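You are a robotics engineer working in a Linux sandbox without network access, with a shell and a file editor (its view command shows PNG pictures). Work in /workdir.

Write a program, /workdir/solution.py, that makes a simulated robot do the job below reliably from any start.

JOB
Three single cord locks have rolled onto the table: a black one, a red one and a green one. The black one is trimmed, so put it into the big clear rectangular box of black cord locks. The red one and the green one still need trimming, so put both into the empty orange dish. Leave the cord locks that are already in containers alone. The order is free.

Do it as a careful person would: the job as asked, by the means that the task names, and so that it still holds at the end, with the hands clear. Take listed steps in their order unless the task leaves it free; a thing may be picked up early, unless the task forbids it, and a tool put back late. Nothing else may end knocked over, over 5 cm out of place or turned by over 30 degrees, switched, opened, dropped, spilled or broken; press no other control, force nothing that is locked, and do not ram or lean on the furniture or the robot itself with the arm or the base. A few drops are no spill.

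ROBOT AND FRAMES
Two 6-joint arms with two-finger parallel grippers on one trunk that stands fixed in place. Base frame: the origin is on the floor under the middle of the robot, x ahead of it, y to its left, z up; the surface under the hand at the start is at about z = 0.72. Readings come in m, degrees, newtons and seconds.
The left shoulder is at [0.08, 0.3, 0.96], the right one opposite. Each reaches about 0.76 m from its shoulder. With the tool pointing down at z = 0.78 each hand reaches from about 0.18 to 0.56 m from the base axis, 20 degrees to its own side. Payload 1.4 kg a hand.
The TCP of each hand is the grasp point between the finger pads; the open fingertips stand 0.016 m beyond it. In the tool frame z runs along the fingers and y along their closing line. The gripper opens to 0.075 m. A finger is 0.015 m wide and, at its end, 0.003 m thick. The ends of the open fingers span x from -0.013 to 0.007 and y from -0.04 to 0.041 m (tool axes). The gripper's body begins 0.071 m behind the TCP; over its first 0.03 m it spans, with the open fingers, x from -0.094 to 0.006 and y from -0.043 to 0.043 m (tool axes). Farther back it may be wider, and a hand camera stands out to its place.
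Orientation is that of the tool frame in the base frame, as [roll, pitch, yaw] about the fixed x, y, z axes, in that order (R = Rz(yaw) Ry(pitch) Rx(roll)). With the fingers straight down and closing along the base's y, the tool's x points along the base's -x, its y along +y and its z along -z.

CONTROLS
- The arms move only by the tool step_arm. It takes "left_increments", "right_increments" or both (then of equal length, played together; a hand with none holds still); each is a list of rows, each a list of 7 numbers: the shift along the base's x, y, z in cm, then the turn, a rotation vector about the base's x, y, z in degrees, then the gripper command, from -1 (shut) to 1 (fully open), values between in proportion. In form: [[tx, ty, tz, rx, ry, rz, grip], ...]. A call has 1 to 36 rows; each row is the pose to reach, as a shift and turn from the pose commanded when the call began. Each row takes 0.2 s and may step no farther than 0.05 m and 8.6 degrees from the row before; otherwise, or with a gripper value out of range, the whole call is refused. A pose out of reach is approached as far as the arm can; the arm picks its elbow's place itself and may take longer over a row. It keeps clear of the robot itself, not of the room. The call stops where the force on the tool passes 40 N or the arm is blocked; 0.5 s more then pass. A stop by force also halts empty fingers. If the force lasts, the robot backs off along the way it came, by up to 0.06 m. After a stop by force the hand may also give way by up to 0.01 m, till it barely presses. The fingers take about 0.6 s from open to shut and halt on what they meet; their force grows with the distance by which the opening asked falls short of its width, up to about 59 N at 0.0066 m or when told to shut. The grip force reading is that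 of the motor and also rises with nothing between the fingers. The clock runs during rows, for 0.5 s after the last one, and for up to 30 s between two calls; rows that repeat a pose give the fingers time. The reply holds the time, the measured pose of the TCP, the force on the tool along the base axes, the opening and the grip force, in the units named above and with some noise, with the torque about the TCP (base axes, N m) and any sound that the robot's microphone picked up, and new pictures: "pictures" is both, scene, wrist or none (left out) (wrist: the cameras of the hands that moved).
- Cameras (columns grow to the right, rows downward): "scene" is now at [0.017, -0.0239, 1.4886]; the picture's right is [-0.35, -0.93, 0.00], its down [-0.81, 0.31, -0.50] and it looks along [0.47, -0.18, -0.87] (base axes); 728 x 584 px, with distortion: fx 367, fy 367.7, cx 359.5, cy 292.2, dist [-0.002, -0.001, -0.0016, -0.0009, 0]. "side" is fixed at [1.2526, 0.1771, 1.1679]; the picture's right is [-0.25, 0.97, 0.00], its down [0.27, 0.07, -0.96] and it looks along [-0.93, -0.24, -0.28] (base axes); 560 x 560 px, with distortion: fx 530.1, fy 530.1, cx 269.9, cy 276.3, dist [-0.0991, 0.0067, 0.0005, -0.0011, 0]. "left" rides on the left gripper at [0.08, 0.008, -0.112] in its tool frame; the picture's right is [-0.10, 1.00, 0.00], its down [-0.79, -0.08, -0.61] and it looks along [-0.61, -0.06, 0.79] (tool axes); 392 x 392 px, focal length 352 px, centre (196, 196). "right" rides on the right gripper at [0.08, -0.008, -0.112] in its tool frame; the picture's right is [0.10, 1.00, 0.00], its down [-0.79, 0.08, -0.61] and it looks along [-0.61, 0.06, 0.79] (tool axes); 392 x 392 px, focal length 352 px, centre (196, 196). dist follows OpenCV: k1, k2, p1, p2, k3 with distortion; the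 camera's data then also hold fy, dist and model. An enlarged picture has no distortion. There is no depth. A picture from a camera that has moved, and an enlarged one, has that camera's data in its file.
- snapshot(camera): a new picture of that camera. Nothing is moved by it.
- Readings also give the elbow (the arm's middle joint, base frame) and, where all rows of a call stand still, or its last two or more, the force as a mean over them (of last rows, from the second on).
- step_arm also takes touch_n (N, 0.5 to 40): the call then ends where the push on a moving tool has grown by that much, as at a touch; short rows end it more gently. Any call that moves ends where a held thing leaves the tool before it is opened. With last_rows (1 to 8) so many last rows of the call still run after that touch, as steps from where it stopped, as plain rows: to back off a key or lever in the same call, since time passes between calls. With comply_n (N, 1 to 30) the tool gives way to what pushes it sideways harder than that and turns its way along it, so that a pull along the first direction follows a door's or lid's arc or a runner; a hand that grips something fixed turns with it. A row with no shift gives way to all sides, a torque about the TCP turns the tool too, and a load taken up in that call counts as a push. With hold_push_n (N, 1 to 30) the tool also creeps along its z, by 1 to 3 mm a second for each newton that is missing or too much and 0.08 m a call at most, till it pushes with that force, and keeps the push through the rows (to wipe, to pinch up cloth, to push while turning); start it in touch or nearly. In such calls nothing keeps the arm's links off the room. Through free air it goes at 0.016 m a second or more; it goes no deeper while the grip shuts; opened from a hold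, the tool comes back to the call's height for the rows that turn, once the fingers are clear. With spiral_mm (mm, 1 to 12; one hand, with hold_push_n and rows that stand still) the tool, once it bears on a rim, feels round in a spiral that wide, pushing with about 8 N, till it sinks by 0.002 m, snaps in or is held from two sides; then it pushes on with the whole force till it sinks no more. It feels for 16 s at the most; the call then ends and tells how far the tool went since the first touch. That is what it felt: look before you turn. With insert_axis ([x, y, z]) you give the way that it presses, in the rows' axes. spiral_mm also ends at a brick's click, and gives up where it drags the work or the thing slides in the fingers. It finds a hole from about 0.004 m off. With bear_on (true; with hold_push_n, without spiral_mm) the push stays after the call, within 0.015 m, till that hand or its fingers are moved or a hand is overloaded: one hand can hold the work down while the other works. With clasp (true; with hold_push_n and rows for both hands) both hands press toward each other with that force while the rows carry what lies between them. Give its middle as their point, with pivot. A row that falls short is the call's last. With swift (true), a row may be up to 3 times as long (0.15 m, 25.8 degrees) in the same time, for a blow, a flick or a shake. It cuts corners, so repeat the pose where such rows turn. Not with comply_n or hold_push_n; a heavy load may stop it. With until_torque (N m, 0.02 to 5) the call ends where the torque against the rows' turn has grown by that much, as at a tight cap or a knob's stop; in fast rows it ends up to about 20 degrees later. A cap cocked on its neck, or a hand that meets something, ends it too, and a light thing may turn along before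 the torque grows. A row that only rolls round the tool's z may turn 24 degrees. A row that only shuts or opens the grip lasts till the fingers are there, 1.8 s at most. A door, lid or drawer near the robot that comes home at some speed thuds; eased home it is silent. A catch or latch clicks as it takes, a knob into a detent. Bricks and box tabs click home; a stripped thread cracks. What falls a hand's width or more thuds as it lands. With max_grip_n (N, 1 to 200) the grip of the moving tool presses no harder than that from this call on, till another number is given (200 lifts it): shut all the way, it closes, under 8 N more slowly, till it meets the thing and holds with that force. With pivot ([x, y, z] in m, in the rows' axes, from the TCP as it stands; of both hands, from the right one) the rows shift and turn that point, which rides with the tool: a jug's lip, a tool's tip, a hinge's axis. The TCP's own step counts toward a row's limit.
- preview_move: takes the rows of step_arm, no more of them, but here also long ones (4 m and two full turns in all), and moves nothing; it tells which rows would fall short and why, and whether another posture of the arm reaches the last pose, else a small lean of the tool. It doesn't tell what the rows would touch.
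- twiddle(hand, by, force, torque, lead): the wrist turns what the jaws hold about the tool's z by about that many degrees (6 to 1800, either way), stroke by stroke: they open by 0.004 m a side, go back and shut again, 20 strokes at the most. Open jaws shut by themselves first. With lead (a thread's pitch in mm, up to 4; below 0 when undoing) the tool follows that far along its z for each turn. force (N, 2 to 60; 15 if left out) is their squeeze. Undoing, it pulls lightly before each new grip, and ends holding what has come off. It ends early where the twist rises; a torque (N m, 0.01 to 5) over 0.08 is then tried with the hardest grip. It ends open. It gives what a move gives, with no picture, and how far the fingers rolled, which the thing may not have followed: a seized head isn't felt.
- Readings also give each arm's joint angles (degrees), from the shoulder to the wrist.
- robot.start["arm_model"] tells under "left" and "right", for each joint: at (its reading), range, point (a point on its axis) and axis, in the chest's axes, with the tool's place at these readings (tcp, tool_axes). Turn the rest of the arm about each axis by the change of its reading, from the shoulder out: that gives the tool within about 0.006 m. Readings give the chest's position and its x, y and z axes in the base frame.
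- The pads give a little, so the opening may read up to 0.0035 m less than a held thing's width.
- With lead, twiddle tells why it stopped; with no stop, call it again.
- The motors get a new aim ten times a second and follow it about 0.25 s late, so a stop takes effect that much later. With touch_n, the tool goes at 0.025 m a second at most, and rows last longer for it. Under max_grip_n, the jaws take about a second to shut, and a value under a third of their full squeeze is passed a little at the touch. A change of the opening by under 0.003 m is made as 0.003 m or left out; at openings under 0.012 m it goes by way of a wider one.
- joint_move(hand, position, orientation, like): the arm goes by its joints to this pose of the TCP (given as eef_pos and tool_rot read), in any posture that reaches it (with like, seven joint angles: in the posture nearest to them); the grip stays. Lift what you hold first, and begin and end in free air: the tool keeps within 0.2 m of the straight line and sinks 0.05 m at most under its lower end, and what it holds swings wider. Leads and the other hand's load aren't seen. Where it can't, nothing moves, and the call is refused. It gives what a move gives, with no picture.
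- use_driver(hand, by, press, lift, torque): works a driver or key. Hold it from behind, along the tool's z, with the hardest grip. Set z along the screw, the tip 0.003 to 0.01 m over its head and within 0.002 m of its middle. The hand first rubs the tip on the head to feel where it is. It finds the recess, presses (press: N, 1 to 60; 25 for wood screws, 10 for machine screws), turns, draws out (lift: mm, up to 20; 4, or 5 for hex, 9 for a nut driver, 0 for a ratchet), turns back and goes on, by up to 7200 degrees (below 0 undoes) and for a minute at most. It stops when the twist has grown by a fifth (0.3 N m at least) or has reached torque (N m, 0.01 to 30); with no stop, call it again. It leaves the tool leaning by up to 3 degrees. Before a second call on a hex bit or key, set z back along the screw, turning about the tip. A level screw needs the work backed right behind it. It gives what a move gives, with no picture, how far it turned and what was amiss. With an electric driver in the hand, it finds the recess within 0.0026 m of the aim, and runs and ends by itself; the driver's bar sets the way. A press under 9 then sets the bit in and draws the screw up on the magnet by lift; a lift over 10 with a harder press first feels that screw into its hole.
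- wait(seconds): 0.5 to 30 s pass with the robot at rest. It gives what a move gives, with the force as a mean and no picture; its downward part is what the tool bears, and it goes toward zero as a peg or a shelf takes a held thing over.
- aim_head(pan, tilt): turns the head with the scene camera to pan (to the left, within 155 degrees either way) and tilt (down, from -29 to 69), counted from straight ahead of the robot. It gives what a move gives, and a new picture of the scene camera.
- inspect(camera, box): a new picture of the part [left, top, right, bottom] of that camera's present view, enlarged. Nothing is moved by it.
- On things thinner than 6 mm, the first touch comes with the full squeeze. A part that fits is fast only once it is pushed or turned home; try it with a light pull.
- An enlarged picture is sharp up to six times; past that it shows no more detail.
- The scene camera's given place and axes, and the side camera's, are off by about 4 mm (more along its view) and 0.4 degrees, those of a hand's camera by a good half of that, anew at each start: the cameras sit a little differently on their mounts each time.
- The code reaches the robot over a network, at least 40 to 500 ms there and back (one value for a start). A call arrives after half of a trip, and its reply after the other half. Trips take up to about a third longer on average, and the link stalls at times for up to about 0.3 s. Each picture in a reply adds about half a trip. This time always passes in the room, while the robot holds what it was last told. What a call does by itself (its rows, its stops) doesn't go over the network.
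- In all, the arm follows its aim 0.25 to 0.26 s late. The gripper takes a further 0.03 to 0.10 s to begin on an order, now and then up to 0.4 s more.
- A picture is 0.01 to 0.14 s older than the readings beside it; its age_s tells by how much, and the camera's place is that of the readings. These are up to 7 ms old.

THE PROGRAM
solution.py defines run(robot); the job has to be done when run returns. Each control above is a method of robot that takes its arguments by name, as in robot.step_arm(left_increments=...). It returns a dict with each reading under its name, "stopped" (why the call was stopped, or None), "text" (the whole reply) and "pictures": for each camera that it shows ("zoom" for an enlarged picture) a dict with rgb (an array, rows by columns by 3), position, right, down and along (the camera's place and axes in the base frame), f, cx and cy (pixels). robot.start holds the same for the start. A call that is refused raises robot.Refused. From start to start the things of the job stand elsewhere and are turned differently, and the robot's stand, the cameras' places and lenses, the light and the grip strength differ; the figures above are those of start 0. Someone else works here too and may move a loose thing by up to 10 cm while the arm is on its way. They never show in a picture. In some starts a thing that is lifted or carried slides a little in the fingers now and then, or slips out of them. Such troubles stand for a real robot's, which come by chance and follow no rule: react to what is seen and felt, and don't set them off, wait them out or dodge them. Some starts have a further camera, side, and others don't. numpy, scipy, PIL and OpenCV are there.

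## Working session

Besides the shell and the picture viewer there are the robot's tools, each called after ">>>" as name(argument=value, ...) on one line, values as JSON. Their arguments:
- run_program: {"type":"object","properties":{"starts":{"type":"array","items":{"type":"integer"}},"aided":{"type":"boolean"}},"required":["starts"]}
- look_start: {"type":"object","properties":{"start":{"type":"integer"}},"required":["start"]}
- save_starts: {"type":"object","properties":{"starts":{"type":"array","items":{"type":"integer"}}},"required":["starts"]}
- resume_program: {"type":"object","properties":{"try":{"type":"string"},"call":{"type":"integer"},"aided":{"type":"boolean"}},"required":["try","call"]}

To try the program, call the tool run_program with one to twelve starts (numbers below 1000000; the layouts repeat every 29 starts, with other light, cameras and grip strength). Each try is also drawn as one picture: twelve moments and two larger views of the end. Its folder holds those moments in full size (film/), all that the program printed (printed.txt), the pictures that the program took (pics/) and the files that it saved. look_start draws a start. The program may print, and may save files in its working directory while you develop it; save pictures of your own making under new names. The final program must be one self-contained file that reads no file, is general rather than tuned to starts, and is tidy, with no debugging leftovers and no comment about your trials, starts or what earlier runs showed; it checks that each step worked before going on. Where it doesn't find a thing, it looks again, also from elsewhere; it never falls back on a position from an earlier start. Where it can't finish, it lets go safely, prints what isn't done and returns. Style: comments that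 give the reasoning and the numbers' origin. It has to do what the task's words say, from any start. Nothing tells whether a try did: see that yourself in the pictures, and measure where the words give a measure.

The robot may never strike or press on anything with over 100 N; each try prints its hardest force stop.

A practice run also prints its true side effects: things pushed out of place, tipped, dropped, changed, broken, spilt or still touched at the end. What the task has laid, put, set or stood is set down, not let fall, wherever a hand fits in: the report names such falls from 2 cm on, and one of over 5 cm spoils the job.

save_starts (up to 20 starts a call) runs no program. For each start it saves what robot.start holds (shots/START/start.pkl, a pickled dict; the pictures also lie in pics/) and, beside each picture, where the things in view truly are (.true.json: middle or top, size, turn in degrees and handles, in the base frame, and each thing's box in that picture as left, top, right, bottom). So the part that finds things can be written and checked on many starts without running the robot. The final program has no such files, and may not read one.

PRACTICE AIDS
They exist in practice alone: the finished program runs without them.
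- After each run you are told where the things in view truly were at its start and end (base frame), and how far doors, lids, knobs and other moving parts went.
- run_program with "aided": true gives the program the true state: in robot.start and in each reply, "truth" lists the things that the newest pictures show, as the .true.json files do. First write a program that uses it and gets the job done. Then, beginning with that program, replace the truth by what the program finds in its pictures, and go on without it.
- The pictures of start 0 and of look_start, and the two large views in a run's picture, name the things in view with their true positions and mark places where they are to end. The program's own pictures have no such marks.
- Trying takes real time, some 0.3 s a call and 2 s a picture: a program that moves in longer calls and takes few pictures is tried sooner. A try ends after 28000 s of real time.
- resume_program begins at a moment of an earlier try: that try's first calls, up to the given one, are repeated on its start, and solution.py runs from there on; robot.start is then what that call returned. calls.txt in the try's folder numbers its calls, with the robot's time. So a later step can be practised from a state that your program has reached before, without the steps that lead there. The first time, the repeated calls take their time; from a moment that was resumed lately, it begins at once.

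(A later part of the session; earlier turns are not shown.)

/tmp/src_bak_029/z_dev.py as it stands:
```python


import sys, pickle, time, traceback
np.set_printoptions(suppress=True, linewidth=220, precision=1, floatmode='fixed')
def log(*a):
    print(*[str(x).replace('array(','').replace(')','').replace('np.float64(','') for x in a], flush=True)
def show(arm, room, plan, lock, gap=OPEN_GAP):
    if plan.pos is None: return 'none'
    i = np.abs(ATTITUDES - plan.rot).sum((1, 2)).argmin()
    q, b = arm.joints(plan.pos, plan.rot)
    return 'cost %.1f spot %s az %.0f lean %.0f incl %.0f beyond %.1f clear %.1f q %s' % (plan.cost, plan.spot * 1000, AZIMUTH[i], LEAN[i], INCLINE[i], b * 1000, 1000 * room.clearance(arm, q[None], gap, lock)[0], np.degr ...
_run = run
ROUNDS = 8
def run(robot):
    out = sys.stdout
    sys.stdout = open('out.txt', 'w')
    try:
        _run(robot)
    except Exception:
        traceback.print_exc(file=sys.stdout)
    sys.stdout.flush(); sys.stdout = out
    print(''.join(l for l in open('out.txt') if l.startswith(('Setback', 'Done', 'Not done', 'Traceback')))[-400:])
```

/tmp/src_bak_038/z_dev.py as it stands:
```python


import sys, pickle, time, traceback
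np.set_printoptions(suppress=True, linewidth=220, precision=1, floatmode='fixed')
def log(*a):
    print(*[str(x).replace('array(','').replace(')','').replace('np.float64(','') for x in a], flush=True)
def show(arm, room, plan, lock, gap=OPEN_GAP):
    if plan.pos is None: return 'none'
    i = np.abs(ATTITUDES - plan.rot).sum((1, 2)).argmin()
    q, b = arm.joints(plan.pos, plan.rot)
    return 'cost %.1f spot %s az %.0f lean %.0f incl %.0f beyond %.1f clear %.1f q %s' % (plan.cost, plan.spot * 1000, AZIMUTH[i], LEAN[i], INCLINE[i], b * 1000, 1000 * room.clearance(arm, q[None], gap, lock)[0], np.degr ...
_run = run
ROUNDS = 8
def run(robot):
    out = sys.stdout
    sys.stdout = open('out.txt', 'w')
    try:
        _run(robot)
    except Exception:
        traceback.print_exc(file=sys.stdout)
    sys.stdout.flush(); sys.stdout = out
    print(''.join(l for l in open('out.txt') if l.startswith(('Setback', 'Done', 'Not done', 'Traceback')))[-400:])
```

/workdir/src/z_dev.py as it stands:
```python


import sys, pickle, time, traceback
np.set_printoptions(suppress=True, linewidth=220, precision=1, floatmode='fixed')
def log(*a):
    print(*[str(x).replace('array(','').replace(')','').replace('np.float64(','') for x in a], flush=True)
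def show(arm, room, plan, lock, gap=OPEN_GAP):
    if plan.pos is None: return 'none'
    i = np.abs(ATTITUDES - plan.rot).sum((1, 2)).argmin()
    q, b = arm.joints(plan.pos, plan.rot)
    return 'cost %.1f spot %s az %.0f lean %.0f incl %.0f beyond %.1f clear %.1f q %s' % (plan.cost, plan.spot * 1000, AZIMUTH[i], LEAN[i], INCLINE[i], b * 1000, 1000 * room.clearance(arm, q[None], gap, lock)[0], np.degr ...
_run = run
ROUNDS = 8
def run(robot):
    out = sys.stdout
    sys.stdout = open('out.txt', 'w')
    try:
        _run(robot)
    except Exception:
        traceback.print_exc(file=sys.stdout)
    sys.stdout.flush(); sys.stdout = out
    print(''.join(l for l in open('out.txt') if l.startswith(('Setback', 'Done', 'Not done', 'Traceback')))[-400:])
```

View /workdir/runs/043_start312/film.png

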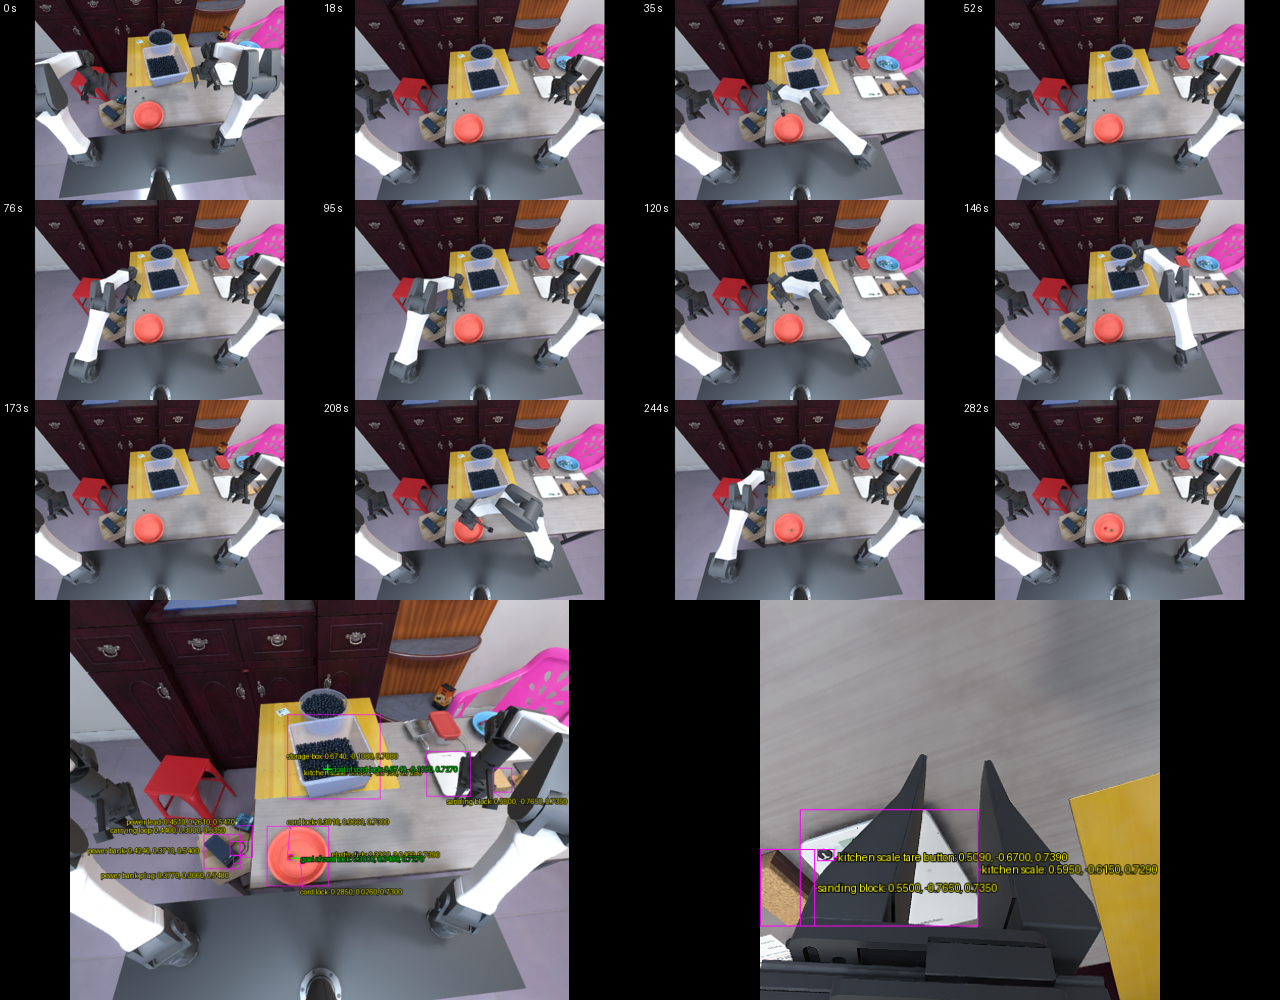

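View /workdir/runs/043_start318/film.png

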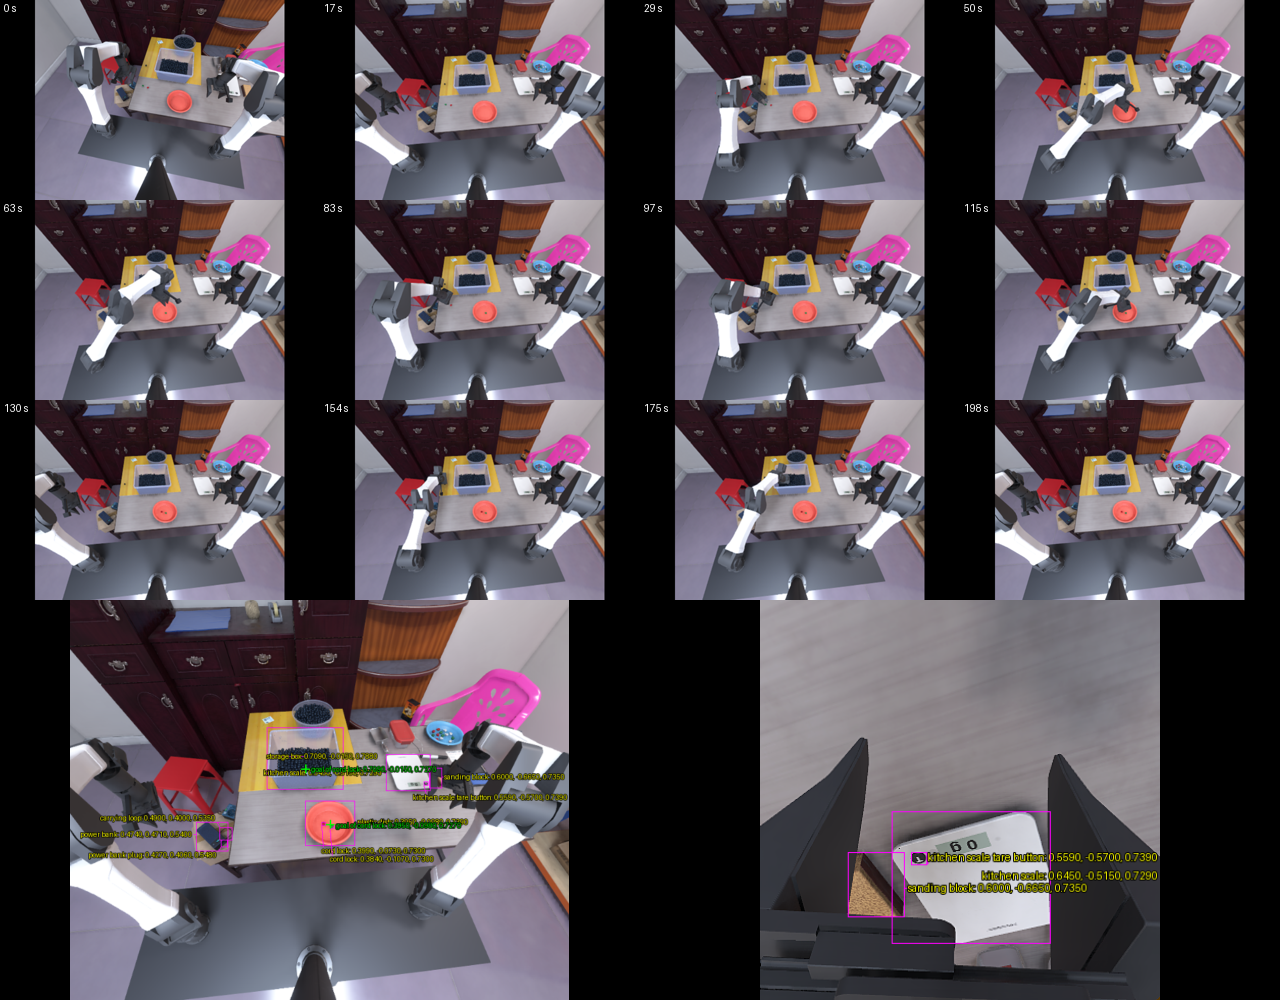

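```bash
cd /workdir; python3 -c "
from PIL import Image
ns=['025','032','033','005','042','044']
ims=[Image.open(f'runs/043_start312/pics/{n}_zoom.png').convert('RGB').resize((420,420)) for n in ns]
W=Image.new('RGB',(1260,840))
for i,im in enumerate(ims): W.paste(im,((i%3)*420,(i//3)*420))
W.save('/tmp/miss312.png')
"; sed -n 20,48p runs/043_start312/calls.txt | cut -c1-160
```

```text
20 31.2 s step_arm
21 31.3 s inspect
22 31.5 s inspect
23 32.4 s step_arm
24 33.3 s step_arm
25 34.1 s step_arm
26 34.8 s step_arm
27 34.9 s inspect
28 35.1 s inspect
29 38.6 s step_arm
30 41.0 s step_arm
31 45.3 s step_arm
32 46.5 s step_arm
33 52.2 s step_arm
34 52.3 s inspect
35 54.0 s inspect
36 54.4 s inspect
37 54.5 s inspect
38 55.5 s inspect
39 55.8 s inspect
40 56.3 s inspect
41 63.1 s step_arm
42 67.4 s step_arm
43 70.4 s step_arm
44 70.5 s inspect
45 70.8 s inspect
46 72.8 s step_arm
47 72.9 s inspect
48 73.1 s inspect
```

View /tmp/miss312.png

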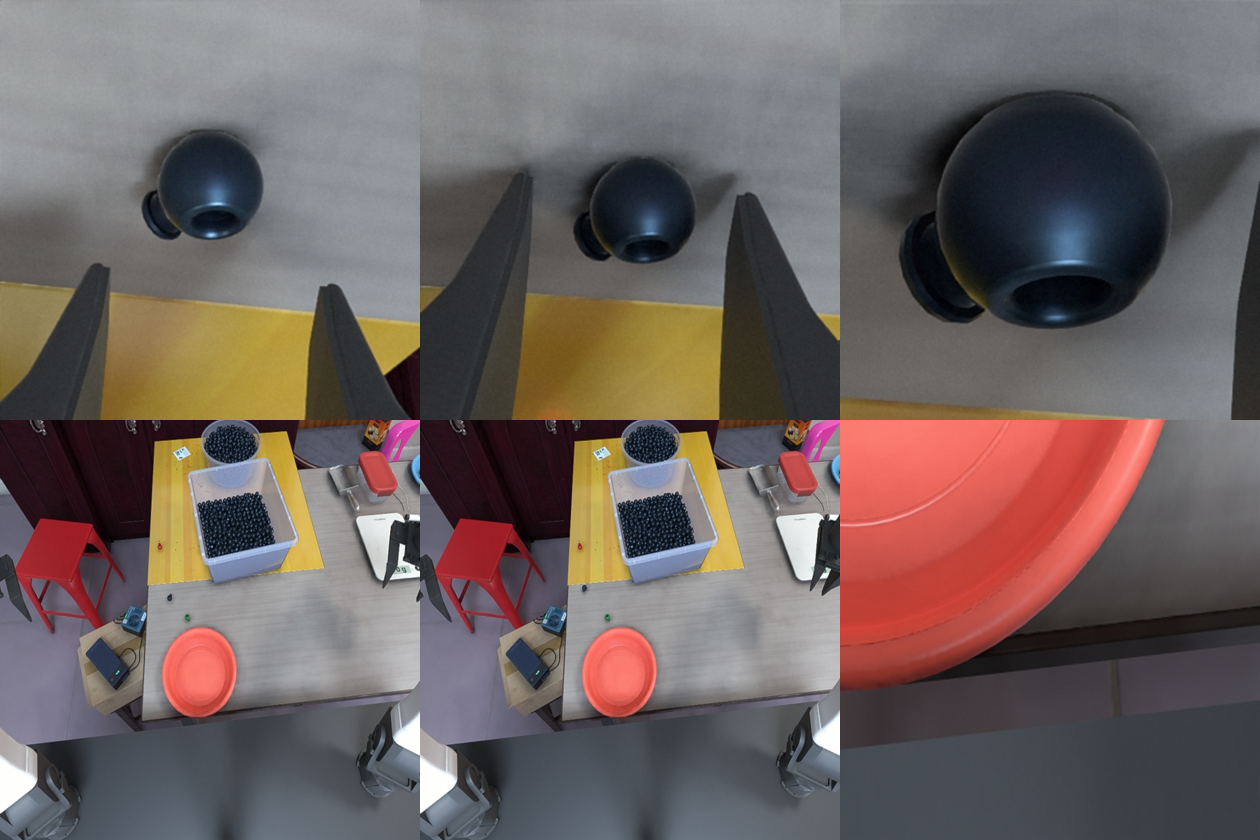

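>>> save_starts(starts=[100,108,130,159,188,217,290,291,294,295,297,299,301,308,312,314,316,318])

```text
shots/100: start.pkl, pics/000_scene.true.json, pics/000_right.true.json, pics/000_left.true.json, pics/000_side.true.json
shots/108: start.pkl, pics/000_scene.true.json, pics/000_right.true.json, pics/000_left.true.json, pics/000_side.true.json
shots/130: start.pkl, pics/000_scene.true.json, pics/000_right.true.json, pics/000_left.true.json, pics/000_side.true.json
shots/159: start.pkl, pics/000_scene.true.json, pics/000_right.true.json, pics/000_left.true.json, pics/000_side.true.json
shots/188: start.pkl, pics/000_scene.true.json, pics/000_right.true.json, pics/000_left.true.json, pics/000_side.true.json
shots/217: start.pkl, pics/000_scene.true.json, pics/000_right.true.json, pics/000_left.true.json, pics/000_side.true.json
shots/290: start.pkl, pics/000_scene.true.json, pics/000_right.true.json, pics/000_left.true.json, pics/000_side.true.json
shots/291: start.pkl, pics/000_scene.true.json, pics/000_right.true.json, pics/000_left.true.json, pics/000_side.true.json
shots/294: start.pkl, pics/000_scene.true.json, pics/000_right.true.json, pics/000_left.true.json, pics/000_side.true.json
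shots/295: start.pkl, pics/000_scene.true.json, pics/000_right.true.json, pics/000_left.true.json, pics/000_side.true.json
shots/297: start.pkl, pics/000_scene.true.json, pics/000_right.true.json, pics/000_left.true.json, pics/000_side.true.json
shots/299: start.pkl, pics/000_scene.true.json, pics/000_right.true.json, pics/000_left.true.json, pics/000_side.true.json
shots/301: start.pkl, pics/000_scene.true.json, pics/000_right.true.json, pics/000_left.true.json, pics/000_side.true.json
shots/308: start.pkl, pics/000_scene.true.json, pics/000_right.true.json, pics/000_left.true.json, pics/000_side.true.json
shots/312: start.pkl, pics/000_scene.true.json, pics/000_right.true.json, pics/000_left.true.json, pics/000_side.true.json
shots/314: start.pkl, pics/000_scene.true.json, pics/000_right.true.json, pics/000_left.true.json, pics/000_side.true.json
shots/316: start.pkl, pics/000_scene.true.json, pics/000_right.true.json, pics/000_left.true.json, pics/000_side.true.json
shots/318: start.pkl, pics/000_scene.true.json, pics/000_right.true.json, pics/000_left.true.json, pics/000_side.true.json
```

```bash
cd /workdir; ls runs/043_start312 ; cat runs/043_start312/pics/032_zoom.json; echo; cat runs/043_start312/pics/000_right.json; echo; ls dev exp src; cat dev/build.py
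```

```text
calls.txt
film
film.png
pics
printed.txt
solution.py
{"position": [0.3842, 0.0745, 0.797], "right": [-0.3366, 0.9388, 0.0726], "down": [0.3884, 0.0681, 0.919], "along": [0.8578, 0.3375, -0.3876], "f": 944.9, "cx": 212.1, "cy": 283.3, "age_s": 0.025}
{"position": [0.3174, -0.3088, 0.9969], "right": [-0.0976, 0.9952, 0.0053], "down": [0.7872, 0.0739, 0.6123], "along": [0.609, 0.0638, -0.7907], "f": 351.9, "cx": 196.0, "cy": 196.0, "age_s": 0.034}
dev:
a.png
an1.py
b.png
boxopt.py
boxset.pkl
boxset.py
build.py
callno.py
core0.py
ctx.sh
dz.py
e1.py
e2.py
e3.py
e4.py
e5.py
ed.py
grasps.py
hands.py
hp.py
kin.py
lg.sh
lib.py
m0.png
m1.png
m2.png
m3.png
m4.png
mm.py
mont.py
mounts.py
pics.py
pk.sh
summ.py
t_ball.py
t_body.py
t_box.py
t_box2.py
t_box3.py
t_box4.py
t_box5.py
t_box6.py
t_fit.py
t_fit2.py
t_plan.py
t_polar.py
t_res.py
t_res2.py
t_res3.py
t_rim.py
t_see.py
t_spots.py
t_syn.py
t_z.py
x_body.py
x_pad.py
x_roll.py
x_scale.py
x_settle.py
xb.sh

exp:
blind.py
depth.py
drop.py
false.py
pre.py
touch.py

src:
a_head.py
b_kin.py
c_see.py
d_arm.py
e_plan.py
f_job.py
z_dev.py
import sys,glob
def source(dev):
    s=''.join(open(f).read() if i==0 else '\n'+open(f).read() for i,f in enumerate(sorted(glob.glob('/workdir/src/[a-y]_*.py'))))
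    if dev: return s+open('/workdir/src/z_dev.py').read()
    return ''.join(l for l in s.splitlines(True) if not l.rstrip().endswith('# DEV'))
if __name__=='__main__':
    open('/workdir/solution.py','w').write(source('final' not in sys.argv))
```

```bash
cd /workdir; cat dev/grasps.py; echo ------; cat src/z_dev.py; echo ------; grep -n "# DEV" src/[a-y]*.py | cut -c1-260
```

```text
import sys,re,glob,numpy as np
def vec(s): return np.array([float(x) for x in s.replace(',',' ').split()])
for f in sys.argv[1:]:
    L=open(f+'/out.txt').read().split('\n')
    g=None
    for i,l in enumerate(L):
        if l.startswith(' grasp') and 'az' in l:
            g=re.search(r'grasp (\w+).*spot \[(.*?)\] az (\S+) lean (\S+) incl (\S+)',l).groups()
        if l.startswith('survey'):
            locks=[(c,vec(p),float(a)) for c,p,a in re.findall(r"\('(\w+)', \[(.*?)\], ([\d.]+)",l)]
        if l.startswith('  in tool'):
            t=vec(re.search(r'in tool \[(.*?)\]',l).group(1)); gp=vec(re.search(r'grip \[(.*?)\]',l).group(1))
        if l.startswith('  miss'):
            m=l
            nx=L[i+1]
            if re.match(r'   step \w+ 6 ',nx):
                p1=vec(re.search(r'\[(.*?)\]',nx).group(1)); gap=re.search(r'gap (\S+)',nx).group(1)
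                j=i
                while not re.match(r'   step (left|right)',L[j]): j-=1
                p0=vec(re.search(r'\[(.*?)\]',L[j]).group(1)); F=re.search(r'F (\[.*?\]) el (\S+)',L[j]).groups()
                sp=vec(g[1]); lk=min(locks,key=lambda k:np.linalg.norm(k[1][:2]-sp[:2]))
                rel=(lk[2]-float(g[2])+180)%360-180
                print(f[5:],lk[0][:3],'lean',g[3],'inc',g[4],'pl %4.0f'%rel,'t',t,'m',m[7:].replace('False','').replace('True','T'),'moved',(p1-p0).round(1),'gap',gap,'Fx',F[0].split(',')[0][1:],'el',F[1], 'MISS' if float(gap)<0.009 else '')
------


import sys, pickle, time, traceback
np.set_printoptions(suppress=True, linewidth=220, precision=1, floatmode='fixed')
def log(*a):
    print(*[str(x).replace('array(','').replace(')','').replace('np.float64(','') for x in a], flush=True)
def show(arm, room, plan, lock, gap=OPEN_GAP):
    if plan.pos is None: return 'none'
    i = np.abs(ATTITUDES - plan.rot).sum((1, 2)).argmin()
    q, b = arm.joints(plan.pos, plan.rot)
    return 'cost %.1f spot %s az %.0f lean %.0f incl %.0f beyond %.1f clear %.1f q %s' % (plan.cost, plan.spot * 1000, AZIMUTH[i], LEAN[i], INCLINE[i], b * 1000, 1000 * room.clearance(arm, q[None], gap, lock)[0], np.degrees(q).round())
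_run = run
ROUNDS = 8
def run(robot):
    out = sys.stdout
    sys.stdout = open('out.txt', 'w')
    try:
        _run(robot)
    except Exception:
        traceback.print_exc(file=sys.stdout)
    sys.stdout.flush(); sys.stdout = out
    print(''.join(l for l in open('out.txt') if l.startswith(('Setback', 'Done', 'Not done', 'Traceback')))[-400:])
------
src/c_see.py:132:        log("   known box", score * 100)  # DEV
src/d_arm.py:40:        self.check_mount(pic); self.mount_errors = []  # DEV
src/d_arm.py:103:        log("   mount", self.side, None if error is None else error * 1000)  # DEV
src/d_arm.py:125:        log("   step", self.side, len(rows), self.reading[0] * 1000, "gap", self.gap, reply[self.side + "_finger_force"], "F", reply[self.side + "_contact_force"], "el", reply[self.side + "_joint angles"][3], reply["stopped"] or "", *["SHORT "
src/d_arm.py:145:        log("   step joints", self.side, len(path) - 1, *np.degrees([path[-1] - path[0], leads[-1] - leads[0], inverse(self.side, *self.reading)[0] - path[0], leads[-1]]).round(2).tolist())  # DEV
src/d_arm.py:184:                log("   go", self.side, "by", (pos - self.pose[0]) * 1000)  # DEV
src/e_plan.py:224:    log("  travel", arm.side, "height", up[0][2] * 1000, "clear", 1000 * room.clearance(arm, across, arm.gap, but).min())  # DEV
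src/f_job.py:39:            log("  spots", colour, [xy * 1000 for xy in spots])  # DEV
src/f_job.py:49:                log("  close", colour, scale)  # DEV
src/f_job.py:97:        log("survey dish", dish * 1000, "box", box.centre * 1000, np.degrees(np.arctan2(*box.axes[0, ::-1])), [(l.colour, l.pos * 1000, l.plunger) for l in room.locks], self.open)  # DEV
src/f_job.py:106:        log("  now dish", None if dish is None else (dish - room.dish) * 1000, "box", box and (box.centre - room.box.centre) * 1000)  # DEV
src/f_job.py:139:        log("  sight", lock.colour, None if found is None else (found - expected) * 1000)  # DEV
src/f_job.py:151:        log("  in tool", in_tool * 1000, "grip", grip_points(rot) * 1000, "errors", np.degrees(arm.errors[:6]), arm.errors[6:] * 1000, "resid", (arm.pose[0] + arm.pose[1] @ in_tool - lock.pos) * 1000)  # DEV
src/f_job.py:181:        log(" grasp", arm.side, show(arm, self.room, grasp, lock))  # DEV
src/f_job.py:211:            log("  miss", miss * 1000, touched)  # DEV
src/f_job.py:237:        log("  down by", (pos + rot @ grip - plan.spot) * 1000)  # DEV
src/f_job.py:247:            log(" dish", show(arm, self.room, plan, lock))  # DEV
src/f_job.py:259:            log(" box", show(arm, self.room, plan, lock, RELEASE_GAP))  # DEV
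src/f_job.py:276:        log(" relay", show(arm, self.room, plan, lock))  # DEV
src/f_job.py:309:            log("options", lock.colour, [(round(float(c), 1), a.side, d.__name__) for c, a, d in options])  # DEV
```

```bash
cd /workdir; grep -l "missed" runs/0[2-4]*/printed.txt; echo; python3 dev/grasps.py runs/03[5-9]_* runs/04[01]_* 2>&1 | tail -130 | cut -c1-200
```

```text
runs/021_start1/printed.txt
runs/025_start3/printed.txt
runs/029_start13/printed.txt
runs/029_start8/printed.txt
runs/042_start108/printed.txt
runs/043_start312/printed.txt

035_start41 gre lean 0 inc 0 pl   17 t [-0.6 -1.1 12. ] m [ 1.8 -0.6 -0.4]  moved [ 1.2 -0.4 -0.3] gap 0.0146 Fx -2.6 el 100.4 
035_start41 red lean 0 inc 0 pl  -15 t [-0.1 -0.5 11.4] m [-0.8  0.1  0.0]  moved [-0.1  0.9 -0.6] gap 0.0147 Fx -4.4 el 59.1 
035_start41 bla lean 0 inc 0 pl  164 t [ 1.  -0.1 11.7] m [-0.4 -0.2 -0.4]  moved [ 0.9 -1.4  0. ] gap 0.0146 Fx -5.0 el 47.0 
035_start44 red lean 0 inc 0 pl   14 t [ 2.4 -0.3 11.5] m [-1.1 -0.9  0.2]  moved [-0.3  1.3 -0.8] gap 0.0147 Fx -9.4 el 64.9 
035_start44 gre lean -20 inc 0 pl -159 t [-1.8  1.4 12.6] m [-1.4  0.2 -0.0] T moved [ 0.  -0.6 -0.2] gap 0.0147 Fx 1.2 el 73.1 
035_start44 bla lean 25 inc 0 pl -146 t [ 3.5  0.2 11.5] m [-1.8 -0.9  0.2]  moved [ 0.   0.9 -0.3] gap 0.0147 Fx -13.0 el 39.2 
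035_start44 bla lean 20 inc 0 pl -166 t [ 4.1 -0.7 13.1] m [-1.0 -1.7 -1.0] T moved [-0.8  0.1 -1. ] gap 0.0143 Fx -1.7 el 37.6 
035_start48 red lean 20 inc 0 pl  172 t [ 4.1  0.2 11.9] m [-0.6  2.2 -0.1]  moved [-0.3  0.  -1.5] gap 0.015 Fx -1.2 el 43.7 
035_start48 gre lean 30 inc 0 pl   14 t [ 2.6  0.3 12.7] m [-0.3  0.5  0.0]  moved [1.1 0.1 0.2] gap 0.0147 Fx -1.1 el 91.6 
035_start48 bla lean 46 inc -7 pl -174 t [ 3.1  0.3 13.4] m [-0.1  0.4  0.4]  moved [ 1.4  0.2 -0.5] gap 0.015 Fx -0.3 el 64.5 
035_start48 bla lean 15 inc 0 pl  156 t [ 2.   0.1 12.5] m [-0.3 -0.4 -0.6]  moved [1.4 0.1 0.1] gap 0.0143 Fx -3.7 el 76.6 
035_start49 red lean 10 inc 0 pl   14 t [ 2.2 -0.7 12.4] m [-0.8 -0.4 -0.2]  moved [ 0.6 -0.3 -1.4] gap 0.0149 Fx -3.5 el 50.4 
035_start49 gre lean 30 inc 0 pl -162 t [ 3.1  0.1 11.6] m [-1.3 -0.9  0.0]  moved [-0.4  0.8 -0.5] gap 0.0149 Fx -1.1 el 55.3 
035_start49 bla lean 35 inc 0 pl   19 t [ 2.6  0.9 12.3] m [-0.5  1.0  0.2]  moved [-0.1  0.1 -0.5] gap 0.0145 Fx 5.7 el 53.5 
035_start49 bla lean 25 inc 0 pl  -18 t [ 4.   0.  11.1] m [-2.2 -1.1  0.7]  moved [ 0.3 -0.8 -0.7] gap 0.0145 Fx -1.7 el 45.1 
035_start52 bla lean 42 inc 0 pl  163 t [ 3.7 -0.1 12. ] m [-1.2 -1.3 -0.0] T moved [-1.1  0.2 -0.1] gap 0.0146 Fx -5.2 el 45.7 
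035_start52 gre lean 20 inc 0 pl  165 t [ 2.   2.  11.2] m [1.2 1.7 1.4]  moved [ 0.5  0.3 -0.1] gap 0.0146 Fx 0.6 el 101.6 
035_start52 red lean 44 inc 0 pl  -68 t [ 2.4 -0.9 11.2] m [-1.5  0.7  0.8]  moved [-0.5 -0.5  0.1] gap 0.0182 Fx -8.4 el 38.9 
035_start53 gre lean 30 inc 0 pl -154 t [ 1.5  0.9 11.9] m [0.5 0.7 0.5]  moved [ 0.6 -0.9 -0.2] gap 0.0146 Fx -1.5 el 49.4 
035_start53 bla lean 40 inc 0 pl   -6 t [ 3.5  0.  11.5] m [-0.2  1.9 -0.2]  moved [ 3.1 -1.2 -0.5] gap 0.0146 Fx 3.2 el 38.3 
035_start53 bla lean 40 inc 0 pl  -16 t [ 2.8  1.2 12.9] m [-0.4  1.2  0.2]  moved [ 0.9  2.5 -0.3] gap 0.0146 Fx 2.5 el 40.5 
035_start53 red lean 42 inc 0 pl  140 t [ 2.   0.5 13.2] m [ 0.6 -0.1 -0.6]  moved [ 0.8 -0.1  0.1] gap 0.0146 Fx -5.9 el 43.2 
036_start31 red lean 0 inc 0 pl   13 t [ 2.7 -0.7 11.7] m [-1.9 -1.2 -0.5]  moved [-0.2  0.9 -0.9] gap 0.0148 Fx 0.2 el 58.3 
036_start31 gre lean 0 inc 0 pl  -16 t [ 2.  -0.2 10.7] m [-0.7 -2.5  0.5]  moved [ 1.2 -1.   0.3] gap 0.0148 Fx -7.4 el 85.6 
036_start31 bla lean -20 inc 0 pl  156 t [-2.5  0.3 15.9] m [-0.5 -0.1 -3.7] T moved [ 0.   0.3 -0.9] gap 0.0144 Fx -5.1 el 58.1 
036_start43 red lean 15 inc 0 pl  166 t [ 1.1  1.6 12.6] m [ 1.2  1.1 -0.4]  moved [ 1.7  0.7 -1.9] gap 0.0148 Fx -12.6 el 41.5 
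036_start43 gre lean -25 inc 0 pl -128 t [-0.8  2.2 13.5] m [ 2.6  0.2 -0.3]  moved [ 0.5 -0.4 -0.3] gap 0.0183 Fx -4.4 el 68.9 
036_start43 bla lean 48 inc 7 pl   83 t [ 3.2 -0.1 13.7] m [-0.2 -0.1  0.3]  moved [-0.2 -0.3 -0.1] gap 0.0183 Fx -2.0 el 29.3 
036_start45 red lean 0 inc 0 pl -162 t [-0.5  1.3 11.1] m [-1.0  0.9  0.3]  moved [-1.9  1.1 -0.1] gap 0.0145 Fx 0.6 el 79.2 
036_start45 gre lean 0 inc 0 pl  160 t [ 2.6 -1.9 11.5] m [-2.4  0.9  0.1]  moved [-0.2  0.4 -0.9] gap 0.0145 Fx -2.2 el 117.5 
036_start45 bla lean -25 inc 0 pl  143 t [-3.   0.3 11.5] m [-0.7  1.3  0.6] T moved [-0.1 -0.3 -0.2] gap 0.0147 Fx 4.0 el 42.2 
036_start46 gre lean 25 inc 0 pl  -16 t [ 2.8 -0.8 10.8] m [-1.5 -0.5  1.7]  moved [ 0.2  0.2 -0.1] gap 0.0146 Fx -0.2 el 54.4 
036_start46 red lean 0 inc 0 pl  120 t [-1.2 -0.  10.2] m [ 0.6 -0.1  1.0] T moved [ 2.4 -0.8  0.3] gap 0.0169 Fx -6.2 el 54.7 
036_start46 bla lean 25 inc -7 pl   -4 t [ 3.4  0.1 12.2] m [-1.0  0.2  1.3]  moved [ 0.4  0.7 -0.1] gap 0.0149 Fx -1.1 el 78.9 
036_start47 red lean 0 inc 0 pl  167 t [ 3.2  0.3 12. ] m [-0.2  1.7  0.1]  moved [ 0.1  1.5 -0.7] gap 0.0147 Fx -2.3 el 89.4 
036_start47 bla lean 42 inc 0 pl   39 t [ 1.8  0.6 11.7] m [-0.9  0.1  1.0] T moved [-2.9  0.3  0.2] gap 0.0145 Fx 9.2 el 39.6 
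036_start47 gre lean -25 inc 0 pl  -42 t [-4.5 -1.3 13.9] m [ 1.0  1.9 -2.4] T moved [ 1.5 -0.4 -0.7] gap 0.015 Fx 2.5 el 42.7 
036_start56 red lean 15 inc 0 pl  -20 t [ 1.   0.3 12.4] m [ 0.7 -0.4  0.2]  moved [0.4 0.1 0. ] gap 0.0148 Fx -4.7 el 73.7 
036_start56 gre lean 40 inc 0 pl    7 t [ 3.5 -0.6 10.5] m [-2.6  0.2  0.5]  moved [-0.4  0.3 -0.4] gap 0.0151 Fx 9.5 el 50.5 
036_start56 bla lean 44 inc 0 pl   20 t [ 0.3  1.9 13.7] m [ 2.7 -0.4  0.2]  moved [ 1.9 -0.2  0.1] gap 0.0146 Fx -4.7 el 88.0 
036_start56 bla lean 20 inc 0 pl    0 t [ 3.6 -0.5 11.4] m [-0.2 -1.8  1.1]  moved [0.6 1.4 0. ] gap 0.0146 Fx -3.5 el 51.8 
037_start58 gre lean 25 inc 0 pl  -16 t [ 1.9  1.1 16.5] m [ 1.7 -0.9 -3.8] T moved [ 1.8 -0.9 -1.1] gap 0.0148 Fx -8.1 el 45.7 
037_start58 red lean 15 inc -7 pl   20 t [ 1.8 -0.3 14.2] m [ 1.1 -0.2 -0.5] T moved [-3.1  1.6 -1.9] gap 0.0144 Fx 3.0 el 42.4 
037_start58 bla lean 46 inc 0 pl  -41 t [ 2.2  0.6 13.1] m [ 0.7 -0.0 -0.6]  moved [ 0.6 -0.5 -1.5] gap 0.0148 Fx -0.2 el 40.1 
037_start58 bla lean 20 inc 0 pl -157 t [ 0.6  0.7 11.7] m [0.0 1.0 0.7]  moved [-0.2  1.1 -0.5] gap 0.0148 Fx 7.0 el 47.7 
037_start59 gre lean 25 inc 0 pl  179 t [ 2.6 -1.8 12.6] m [ 0.8 -1.7 -0.5]  moved [ 1.1  2.5 -0.9] gap 0.0152 Fx -0.9 el 39.3 
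037_start59 red lean 10 inc 0 pl  -15 t [ 2.5  1.3 11.4] m [0.1 1.8 0.5]  moved [-1.1  0.1 -0.2] gap 0.0146 Fx -12.1 el 39.0 
037_start59 bla lean 30 inc 0 pl -160 t [ 2.7  0.7 11.8] m [-1.0  0.9  0.1]  moved [ 0.2 -0.5  0.1] gap 0.0146 Fx -3.5 el 38.5 
037_start59 bla lean 15 inc 0 pl -169 t [ 2.9 -1.5 11.5] m [ 0.0 -2.1  0.4] T moved [-0.8 -0.4 -1. ] gap 0.0146 Fx 7.5 el 44.0 
037_start61 bla lean 25 inc 0 pl  167 t [ 0.9 -0.6 13.4] m [ 1.1 -0.9 -0.2]  moved [ 1.1 -1.5  0.2] gap 0.0147 Fx -5.5 el 42.5 
037_start61 bla lean 20 inc 0 pl  158 t [ 1.9  0.3 13.4] m [ 0.3  0.4 -0.5]  moved [ 1.8  0.8 -2.2] gap 0.0149 Fx -4.2 el 55.2 
037_start61 gre lean 35 inc 7 pl -162 t [ 3.9  1.5 12.7] m [1.2 1.5 0.6]  moved [-0.4  0.  -0.4] gap 0.0145 Fx -2.6 el 40.5 
037_start61 red lean 30 inc 0 pl   18 t [ 2.1  0.5 11.6] m [-0.4  0.7  0.7]  moved [ 0.3 -1.3  0. ] gap 0.0145 Fx -3.2 el 42.7 
037_start62 gre lean 0 inc 0 pl  -17 t [-1.9  0.4 11.7] m [0.8 0.2 0.1] T moved [-0.3  0.  -0.9] gap 0.0144 Fx -6.0 el 50.8 
037_start62 red lean 5 inc 0 pl   20 t [ 2.2 -0.8 12.6] m [-0.6 -0.9 -0.6]  moved [-0.3  0.2 -2. ] gap 0.0147 Fx -11.4 el 46.5 
037_start62 bla lean 44 inc 0 pl -160 t [ 1.1 -0.3 13.1] m [ 0.8 -0.4  0.5]  moved [ 2.  -1.8  0.2] gap 0.0147 Fx -5.6 el 42.0 
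037_start62 bla lean 20 inc 0 pl  165 t [-0.5 -0.4 11.6] m [1.7 0.1 1.0] T moved [1.1 0.8 5.6] gap 0.0147 Fx -5.5 el 44.2 
037_start63 gre lean 10 inc 0 pl  -14 t [ 3.5  1.7 13. ] m [ 0.1  2.0 -0.0]  moved [-0.2 -0.1  0. ] gap 0.0148 Fx -3.7 el 47.0 
037_start63 bla lean 25 inc 0 pl  162 t [ 3.2  1.4 12.3] m [-0.1  1.9 -0.2]  moved [ 0.7 -0.6 -1.1] gap 0.0144 Fx 0.2 el 53.7 
037_start63 bla lean 20 inc 0 pl    2 t [ 2.3  1.  11.8] m [-1.0  0.4  1.0]  moved [1.1 1.5 0.1] gap 0.0148 Fx -12.0 el 47.8 
037_start63 red lean 30 inc 0 pl  164 t [ 3.4  0.5 12.1] m [-0.1  1.7 -0.4]  moved [ 0.3 -0.6 -1. ] gap 0.0144 Fx -5.8 el 48.5 
037_start64 gre lean 0 inc 0 pl   16 t [ 1.   1.1 10.6] m [0.4 1.0 1.3]  moved [ 0.7 -0.3 -0.6] gap 0.0146 Fx -5.0 el 95.6 
037_start64 red lean 15 inc 0 pl   18 t [ 0.8 -0.1 11.1] m [0.3 0.1 1.0]  moved [0.  0.1 0.1] gap 0.0147 Fx -4.9 el 40.4 
037_start64 bla lean 44 inc 0 pl  -49 t [ 2.3 -0.9 11. ] m [-1.3  1.1  1.0]  moved [-0.3 -0.5  0.2] gap 0.0166 Fx -10.2 el 42.8 
037_start64 bla lean 20 inc 0 pl -173 t [ 2.1 -2.2 12.6] m [ 1.6 -1.5  0.2]  moved [ 0.8  0.1 -0.7] gap 0.015 Fx -3.8 el 47.4 
038_start65 gre lean 10 inc 0 pl  162 t [ 2.7  1.2 12. ] m [-0.0  1.5  0.3]  moved [ 1.5 -1.7 -0.9] gap 0.0147 Fx 0.8 el 68.4 
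038_start65 red lean 35 inc 0 pl  165 t [ 1.7  0.2 13. ] m [ 0.4 -0.1 -0.3]  moved [-1.4 -1.2 -0.3] gap 0.0147 Fx -1.3 el 38.9 
038_start65 bla lean -30 inc 0 pl  122 t [-2.5  1.6 12.4] m [-1.6  0.4 -0.2] T moved [-2.3  0.2  0.4] gap 0.0174 Fx 1.6 el 42.0 
038_start65 bla lean 30 inc 0 pl  178 t [ 1.9  0.8 11.8] m [-0.7  0.4  1.1]  moved [1.7 0.9 0.5] gap 0.015 Fx -7.0 el 46.9 
038_start67 gre lean 0 inc 0 pl   14 t [-3.  -0.4 12.4] m [ 1.6  0.7 -0.7]  moved [ 1.7  0.5 -2. ] gap 0.0146 Fx -2.6 el 77.7 
038_start67 red lean 20 inc 0 pl  164 t [ 1.8  2.2 12.9] m [ 1.8  1.3 -0.4] T moved [-0.1  0.   0.2] gap 0.0146 Fx -2.7 el 40.6 
038_start67 bla lean 44 inc 0 pl -160 t [ 1.8  0.8 11.6] m [-0.5  0.8  0.8]  moved [ 0.1 -0.1 -0.7] gap 0.0146 Fx 8.2 el 38.0 
038_start68 bla lean 15 inc 0 pl -164 t [ 2.4 -1.4 12.5] m [-0.2 -1.5  0.3]  moved [ 1.4 -0.7  0.3] gap 0.0147 Fx -7.3 el 52.0 
038_start68 bla lean 40 inc 0 pl  166 t [ 1.9 -0.4 12.2] m [ 0.1 -0.5  0.7]  moved [1.4 2.5 0.1] gap 0.0149 Fx -5.4 el 53.2 
038_start68 gre lean 30 inc 0 pl -166 t [ 1.8 -1.7 12.5] m [ 1.1 -1.4 -0.0]  moved [ 1.8 -0.5  0. ] gap 0.0146 Fx -4.6 el 45.9 
038_start68 red lean 42 inc 0 pl    3 t [ 3.4  1.2 11.1] m [0.7 2.4 0.5]  moved [0.4 0.7 0.1] gap 0.0149 Fx -13.6 el 43.6 
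038_start69 bla lean 0 inc 0 pl  -17 t [ 2.   0.9 12.6] m [-0.6  1.1 -0.8]  moved [ 0.3 -0.3 -1.2] gap 0.0147 Fx -1.9 el 51.6 
038_start69 red lean 20 inc 0 pl   10 t [ 2.2  0.6 11.1] m [0.5 1.1 0.8]  moved [-1.4  0.6 -0.6] gap 0.0147 Fx 7.4 el 52.6 
038_start69 gre lean 30 inc 0 pl  165 t [ 1.4  0.6 12.2] m [0.6 0.3 0.4]  moved [-0.4 -0.4  0. ] gap 0.0145 Fx -9.3 el 38.9 
038_start69 bla lean 46 inc -7 pl -176 t [ 3.1 -0.6 11.6] m [-0.4 -1.6  1.5]  moved [0.7 0.6 0.4] gap 0.0147 Fx -2.2 el 121.2 
038_start80 bla lean 5 inc 0 pl  -13 t [ 1.4  0.2 11.5] m [0.3 0.2 0.8]  moved [-0.6  1.5 -1. ] gap 0.015 Fx -0.5 el 58.4 
038_start80 gre lean 15 inc 0 pl -178 t [ 2.6  0.2 10.8] m [-1.4 -0.6  1.0]  moved [-0.1  0.3  0.3] gap 0.015 Fx -10.8 el 37.5 
038_start80 bla lean 30 inc 0 pl  -16 t [ 1.1  1.3 12.3] m [0.3 1.3 0.5]  moved [ 0.2 -0.9 -0.1] gap 0.0146 Fx -1.3 el 49.6 
038_start80 red lean 35 inc 0 pl   20 t [ 1.5 -0.7 13.2] m [ 0.5 -0.8 -0.4]  moved [ 1.5  0.4 -0.5] gap 0.0146 Fx -8.5 el 42.3 
038_start83 red lean 25 inc 0 pl   14 t [ 1.3  0.6 12.2] m [0.3 0.8 1.0]  moved [ 1.6  0.9 -0.2] gap 0.0148 Fx -7.5 el 41.8 
038_start83 gre lean 40 inc 0 pl  177 t [ 1.5  0.6 12.6] m [0.7 0.2 0.3]  moved [ 1.3 -0.5  0.6] gap 0.0151 Fx -8.3 el 79.8 
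038_start83 bla lean 15 inc 0 pl  166 t [ 3.1  0.9 10.8] m [0.7 2.1 0.7]  moved [-0.5 -0.1 -0.1] gap 0.0148 Fx -6.6 el 39.3 
038_start83 bla lean 25 inc 0 pl  173 t [ 3.   0.6 10.8] m [-1.9  0.1  0.9]  moved [ 0.6  0.4 -0.2] gap 0.0148 Fx -7.7 el 42.0 
038_start84 red lean 0 inc 0 pl  -20 t [-0.5 -0.2 11.8] m [ 0.6 -1.1 -0.4]  moved [-1.2 -0.5 -0.3] gap 0.0148 Fx -2.9 el 58.6 
038_start84 bla lean 20 inc 0 pl  178 t [ 1.1 -0.9 13.3] m [ 0.3 -1.1 -1.0]  moved [ 0.7 -0.1  0.1] gap 0.0148 Fx -12.0 el 46.8 
038_start84 bla lean 25 inc 0 pl  162 t [ 2.1 -0.6 11. ] m [-0.6 -0.9  1.2]  moved [1.2 2.1 0.2] gap 0.0148 Fx -6.1 el 45.3 
038_start84 gre lean 42 inc 0 pl  141 t [ 0.6  1.  12.8] m [ 1.5 -0.1  0.7]  moved [ 2.3 -0.3  0.2] gap 0.0144 Fx -10.3 el 42.9 
039_start12 gre lean 0 inc 0 pl   17 t [-0.1  0.7 12.2] m [ 0.6  0.9 -0.9]  moved [ 0.4 -0.6  0.1] gap 0.0145 Fx -1.2 el 103.8 
039_start12 red lean 0 inc 0 pl  -18 t [-1.2  0.9 11.7] m [ 0.9  0.4 -0.3]  moved [ 0.9 -0.2 -1. ] gap 0.0147 Fx -4.2 el 58.8 
039_start12 bla lean 0 inc 0 pl  160 t [-0.1 -0.2 11.8] m [-0.6 -0.2 -0.4] T moved [-0.4 -0.8 -0.3] gap 0.0147 Fx 1.0 el 44.8 
039_start12 bla lean 0 inc 0 pl   16 t [-0.5 -0.3 11.6] m [ 0.3 -0.1 -0.4]  moved [-1.  -0.2 -0.6] gap 0.0126 Fx 0.0 el 99.1 
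039_start15 red lean 0 inc 0 pl   14 t [ 0.9 -2.  11.3] m [ 1.2 -1.6  0.6]  moved [0.  0.1 0. ] gap 0.0148 Fx -6.3 el 64.6 
039_start15 gre lean -20 inc 0 pl -162 t [-1.3 -0.1 13.3] m [ 0.0 -0.7 -0.8] T moved [ 1.1 -0.5 -0.5] gap 0.0146 Fx 4.0 el 79.6 
039_start15 bla lean 30 inc 0 pl -154 t [ 3.6 -0.8 11.2] m [-1.3 -2.0  0.2]  moved [ 1.4 -0.5 -0.8] gap 0.0149 Fx -7.9 el 41.5 
039_start15 gre lean -30 inc 0 pl   30 t [-1.5  1.1 12.6] m [-1.2 -0.2  0.0] T moved [-0.5 -0.1  0. ] gap 0.0146 Fx 0.8 el 92.8 
039_start15 bla lean 50 inc 0 pl  -38 t [ 2.1  1.5 12.3] m [1.5 0.6 0.0]  moved [ 2.5  0.6 -0.1] gap 0.0146 Fx -2.0 el 90.2 
039_start15 bla lean 15 inc 0 pl -164 t [ 1.9 -0.6 12. ] m [ 0.5 -0.4  0.7] T moved [ 3.7  3.7 -0.5] gap 0.0145 Fx 0.2 el 53.1 
039_start5 gre lean 10 inc 0 pl  -18 t [ 2.5  2.1 11.4] m [0.4 2.2 0.9]  moved [-0.6  0.  -0.7] gap 0.0148 Fx -12.0 el 51.8 
039_start5 bla lean 20 inc 0 pl  162 t [ 1.2  2.6 12.3] m [2.0 1.7 0.3]  moved [ 2.  -0.8  0.2] gap 0.0148 Fx -6.6 el 39.0 
039_start5 bla lean 20 inc 0 pl  178 t [ 1.5  1.1 12.5] m [-0.2  1.1 -0.0]  moved [ 1.7 -0.1  0.4] gap 0.0151 Fx -7.3 el 43.1 
039_start5 red lean 30 inc 0 pl  164 t [ 2.9  1.3 11.4] m [0.7 1.8 0.6]  moved [ 0.2 -0.8  0. ] gap 0.0145 Fx -7.3 el 49.6 
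039_start5 gre lean -30 inc 0 pl -163 t [-3.2 -0.5 12.9] m [ 0.7  0.9 -0.9] T moved [ 0.   0.6 -0.2] gap 0.0151 Fx 5.5 el 52.3 
039_start5 gre lean -30 inc 0 pl -175 t [-0.1 -2.3 12. ] m [ 1.9 -1.8  1.1]  moved [ 1.1 -0.3  0.4] gap 0.0148 Fx -10.8 el 55.4 
039_start6 gre lean 0 inc 0 pl   16 t [ 0.4  0.2 11.4] m [0.6 0.2 0.2]  moved [-0.3  0.2 -0.8] gap 0.0148 Fx -1.0 el 97.1 
039_start6 red lean 20 inc 0 pl   18 t [ 2.4  0.6 12.4] m [-0.7  0.3  0.2]  moved [ 0.6  0.6 -1.4] gap 0.0148 Fx -7.0 el 48.3 
039_start6 gre lean 5 inc 0 pl  -61 t [ 1.2 -0.6 11.6] m [ 0.3 -0.6  0.0]  moved [-1.5 -1.  -1.6] gap 0.017 Fx 5.6 el 49.0 
039_start6 bla lean 44 inc 0 pl  -49 t [-0.1 -0.1 13.2] m [ 0.4 -1.8  0.8]  moved [ 2.1 -0.9  0.1] gap 0.0148 Fx -7.0 el 46.8 
039_start6 bla lean 15 inc 0 pl -164 t [ 1.3 -0.9 11.3] m [ 0.8 -0.5  0.9]  moved [ 0.3 -0.2  0.1] gap 0.0148 Fx 1.8 el 41.3 
040_start19 red lean 20 inc 0 pl  164 t [ 2.3 -0.3 11.9] m [-0.7  0.5  0.2]  moved [-1.   0.1 -1.1] gap 0.0146 Fx 1.6 el 48.8 
040_start19 gre lean 25 inc 0 pl   14 t [ 1.3  0.3 11.5] m [0.3 0.2 1.3]  moved [-0.1  0.3 -0.5] gap 0.0146 Fx -1.7 el 82.9 
040_start19 bla lean 46 inc -7 pl  178 t [ 1.3  1.  14.4] m [2.0 0.3 0.7]  moved [ 0.4  0.4 -0.4] gap 0.015 Fx -7.2 el 66.0 
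040_start19 bla lean 5 inc 0 pl    5 t [ 1.1 -1.2 11.9] m [ 1.2 -0.1  0.1]  moved [ 1.3  1.9 -0.6] gap 0.015 Fx -4.6 el 62.4 
040_start24 gre lean 40 inc 0 pl -128 t [ 3.5 -1.3 11.2] m [-2.0  1.4  0.4]  moved [ 0.7  0.3 -0.3] gap 0.0146 Fx -8.4 el 46.4 
040_start24 bla lean 40 inc 0 pl   -6 t [ 3.3  0.1 11.5] m [-0.2  1.7  0.5] T moved [-2.3 -0.3 -0.5] gap 0.0148 Fx 13.7 el 45.5 
040_start24 bla lean 44 inc 0 pl   -4 t [ 3.  -0.5 10.4] m [-2.3 -0.6  1.1]  moved [0.8 0.  0.2] gap 0.0151 Fx -7.4 el 40.2 
040_start24 red lean 42 inc 0 pl  148 t [ 1.8  1.7 11.8] m [1.5 1.0 0.8]  moved [ 3.8 -0.4 -0.3] gap 0.0146 Fx -6.7 el 44.0 
040_start4 red lean 0 inc 0 pl   17 t [ 1.3 -1.5 10.7] m [ 0.3 -1.5  1.1]  moved [ 0.5 -0.3 -1.5] gap 0.015 Fx 0.9 el 39.6 
040_start4 gre lean 5 inc 0 pl  -18 t [ 0.6 -2.  10.5] m [-0.5 -1.9  1.1]  moved [0.3 0.5 0. ] gap 0.0146 Fx -4.8 el 62.0 
040_start4 bla lean 44 inc 0 pl -160 t [ 1.2 -2.1 13.9] m [ 1.2 -2.3  0.2]  moved [ 1.3 -0.1 -0.1] gap 0.0146 Fx -6.9 el 42.1 
040_start4 bla lean 20 inc 0 pl -178 t [ 1.9 -0.  11.5] m [-0.3 -0.1  1.1] T moved [-0.5 -0.2 -0.4] gap 0.015 Fx 2.5 el 51.2 
```

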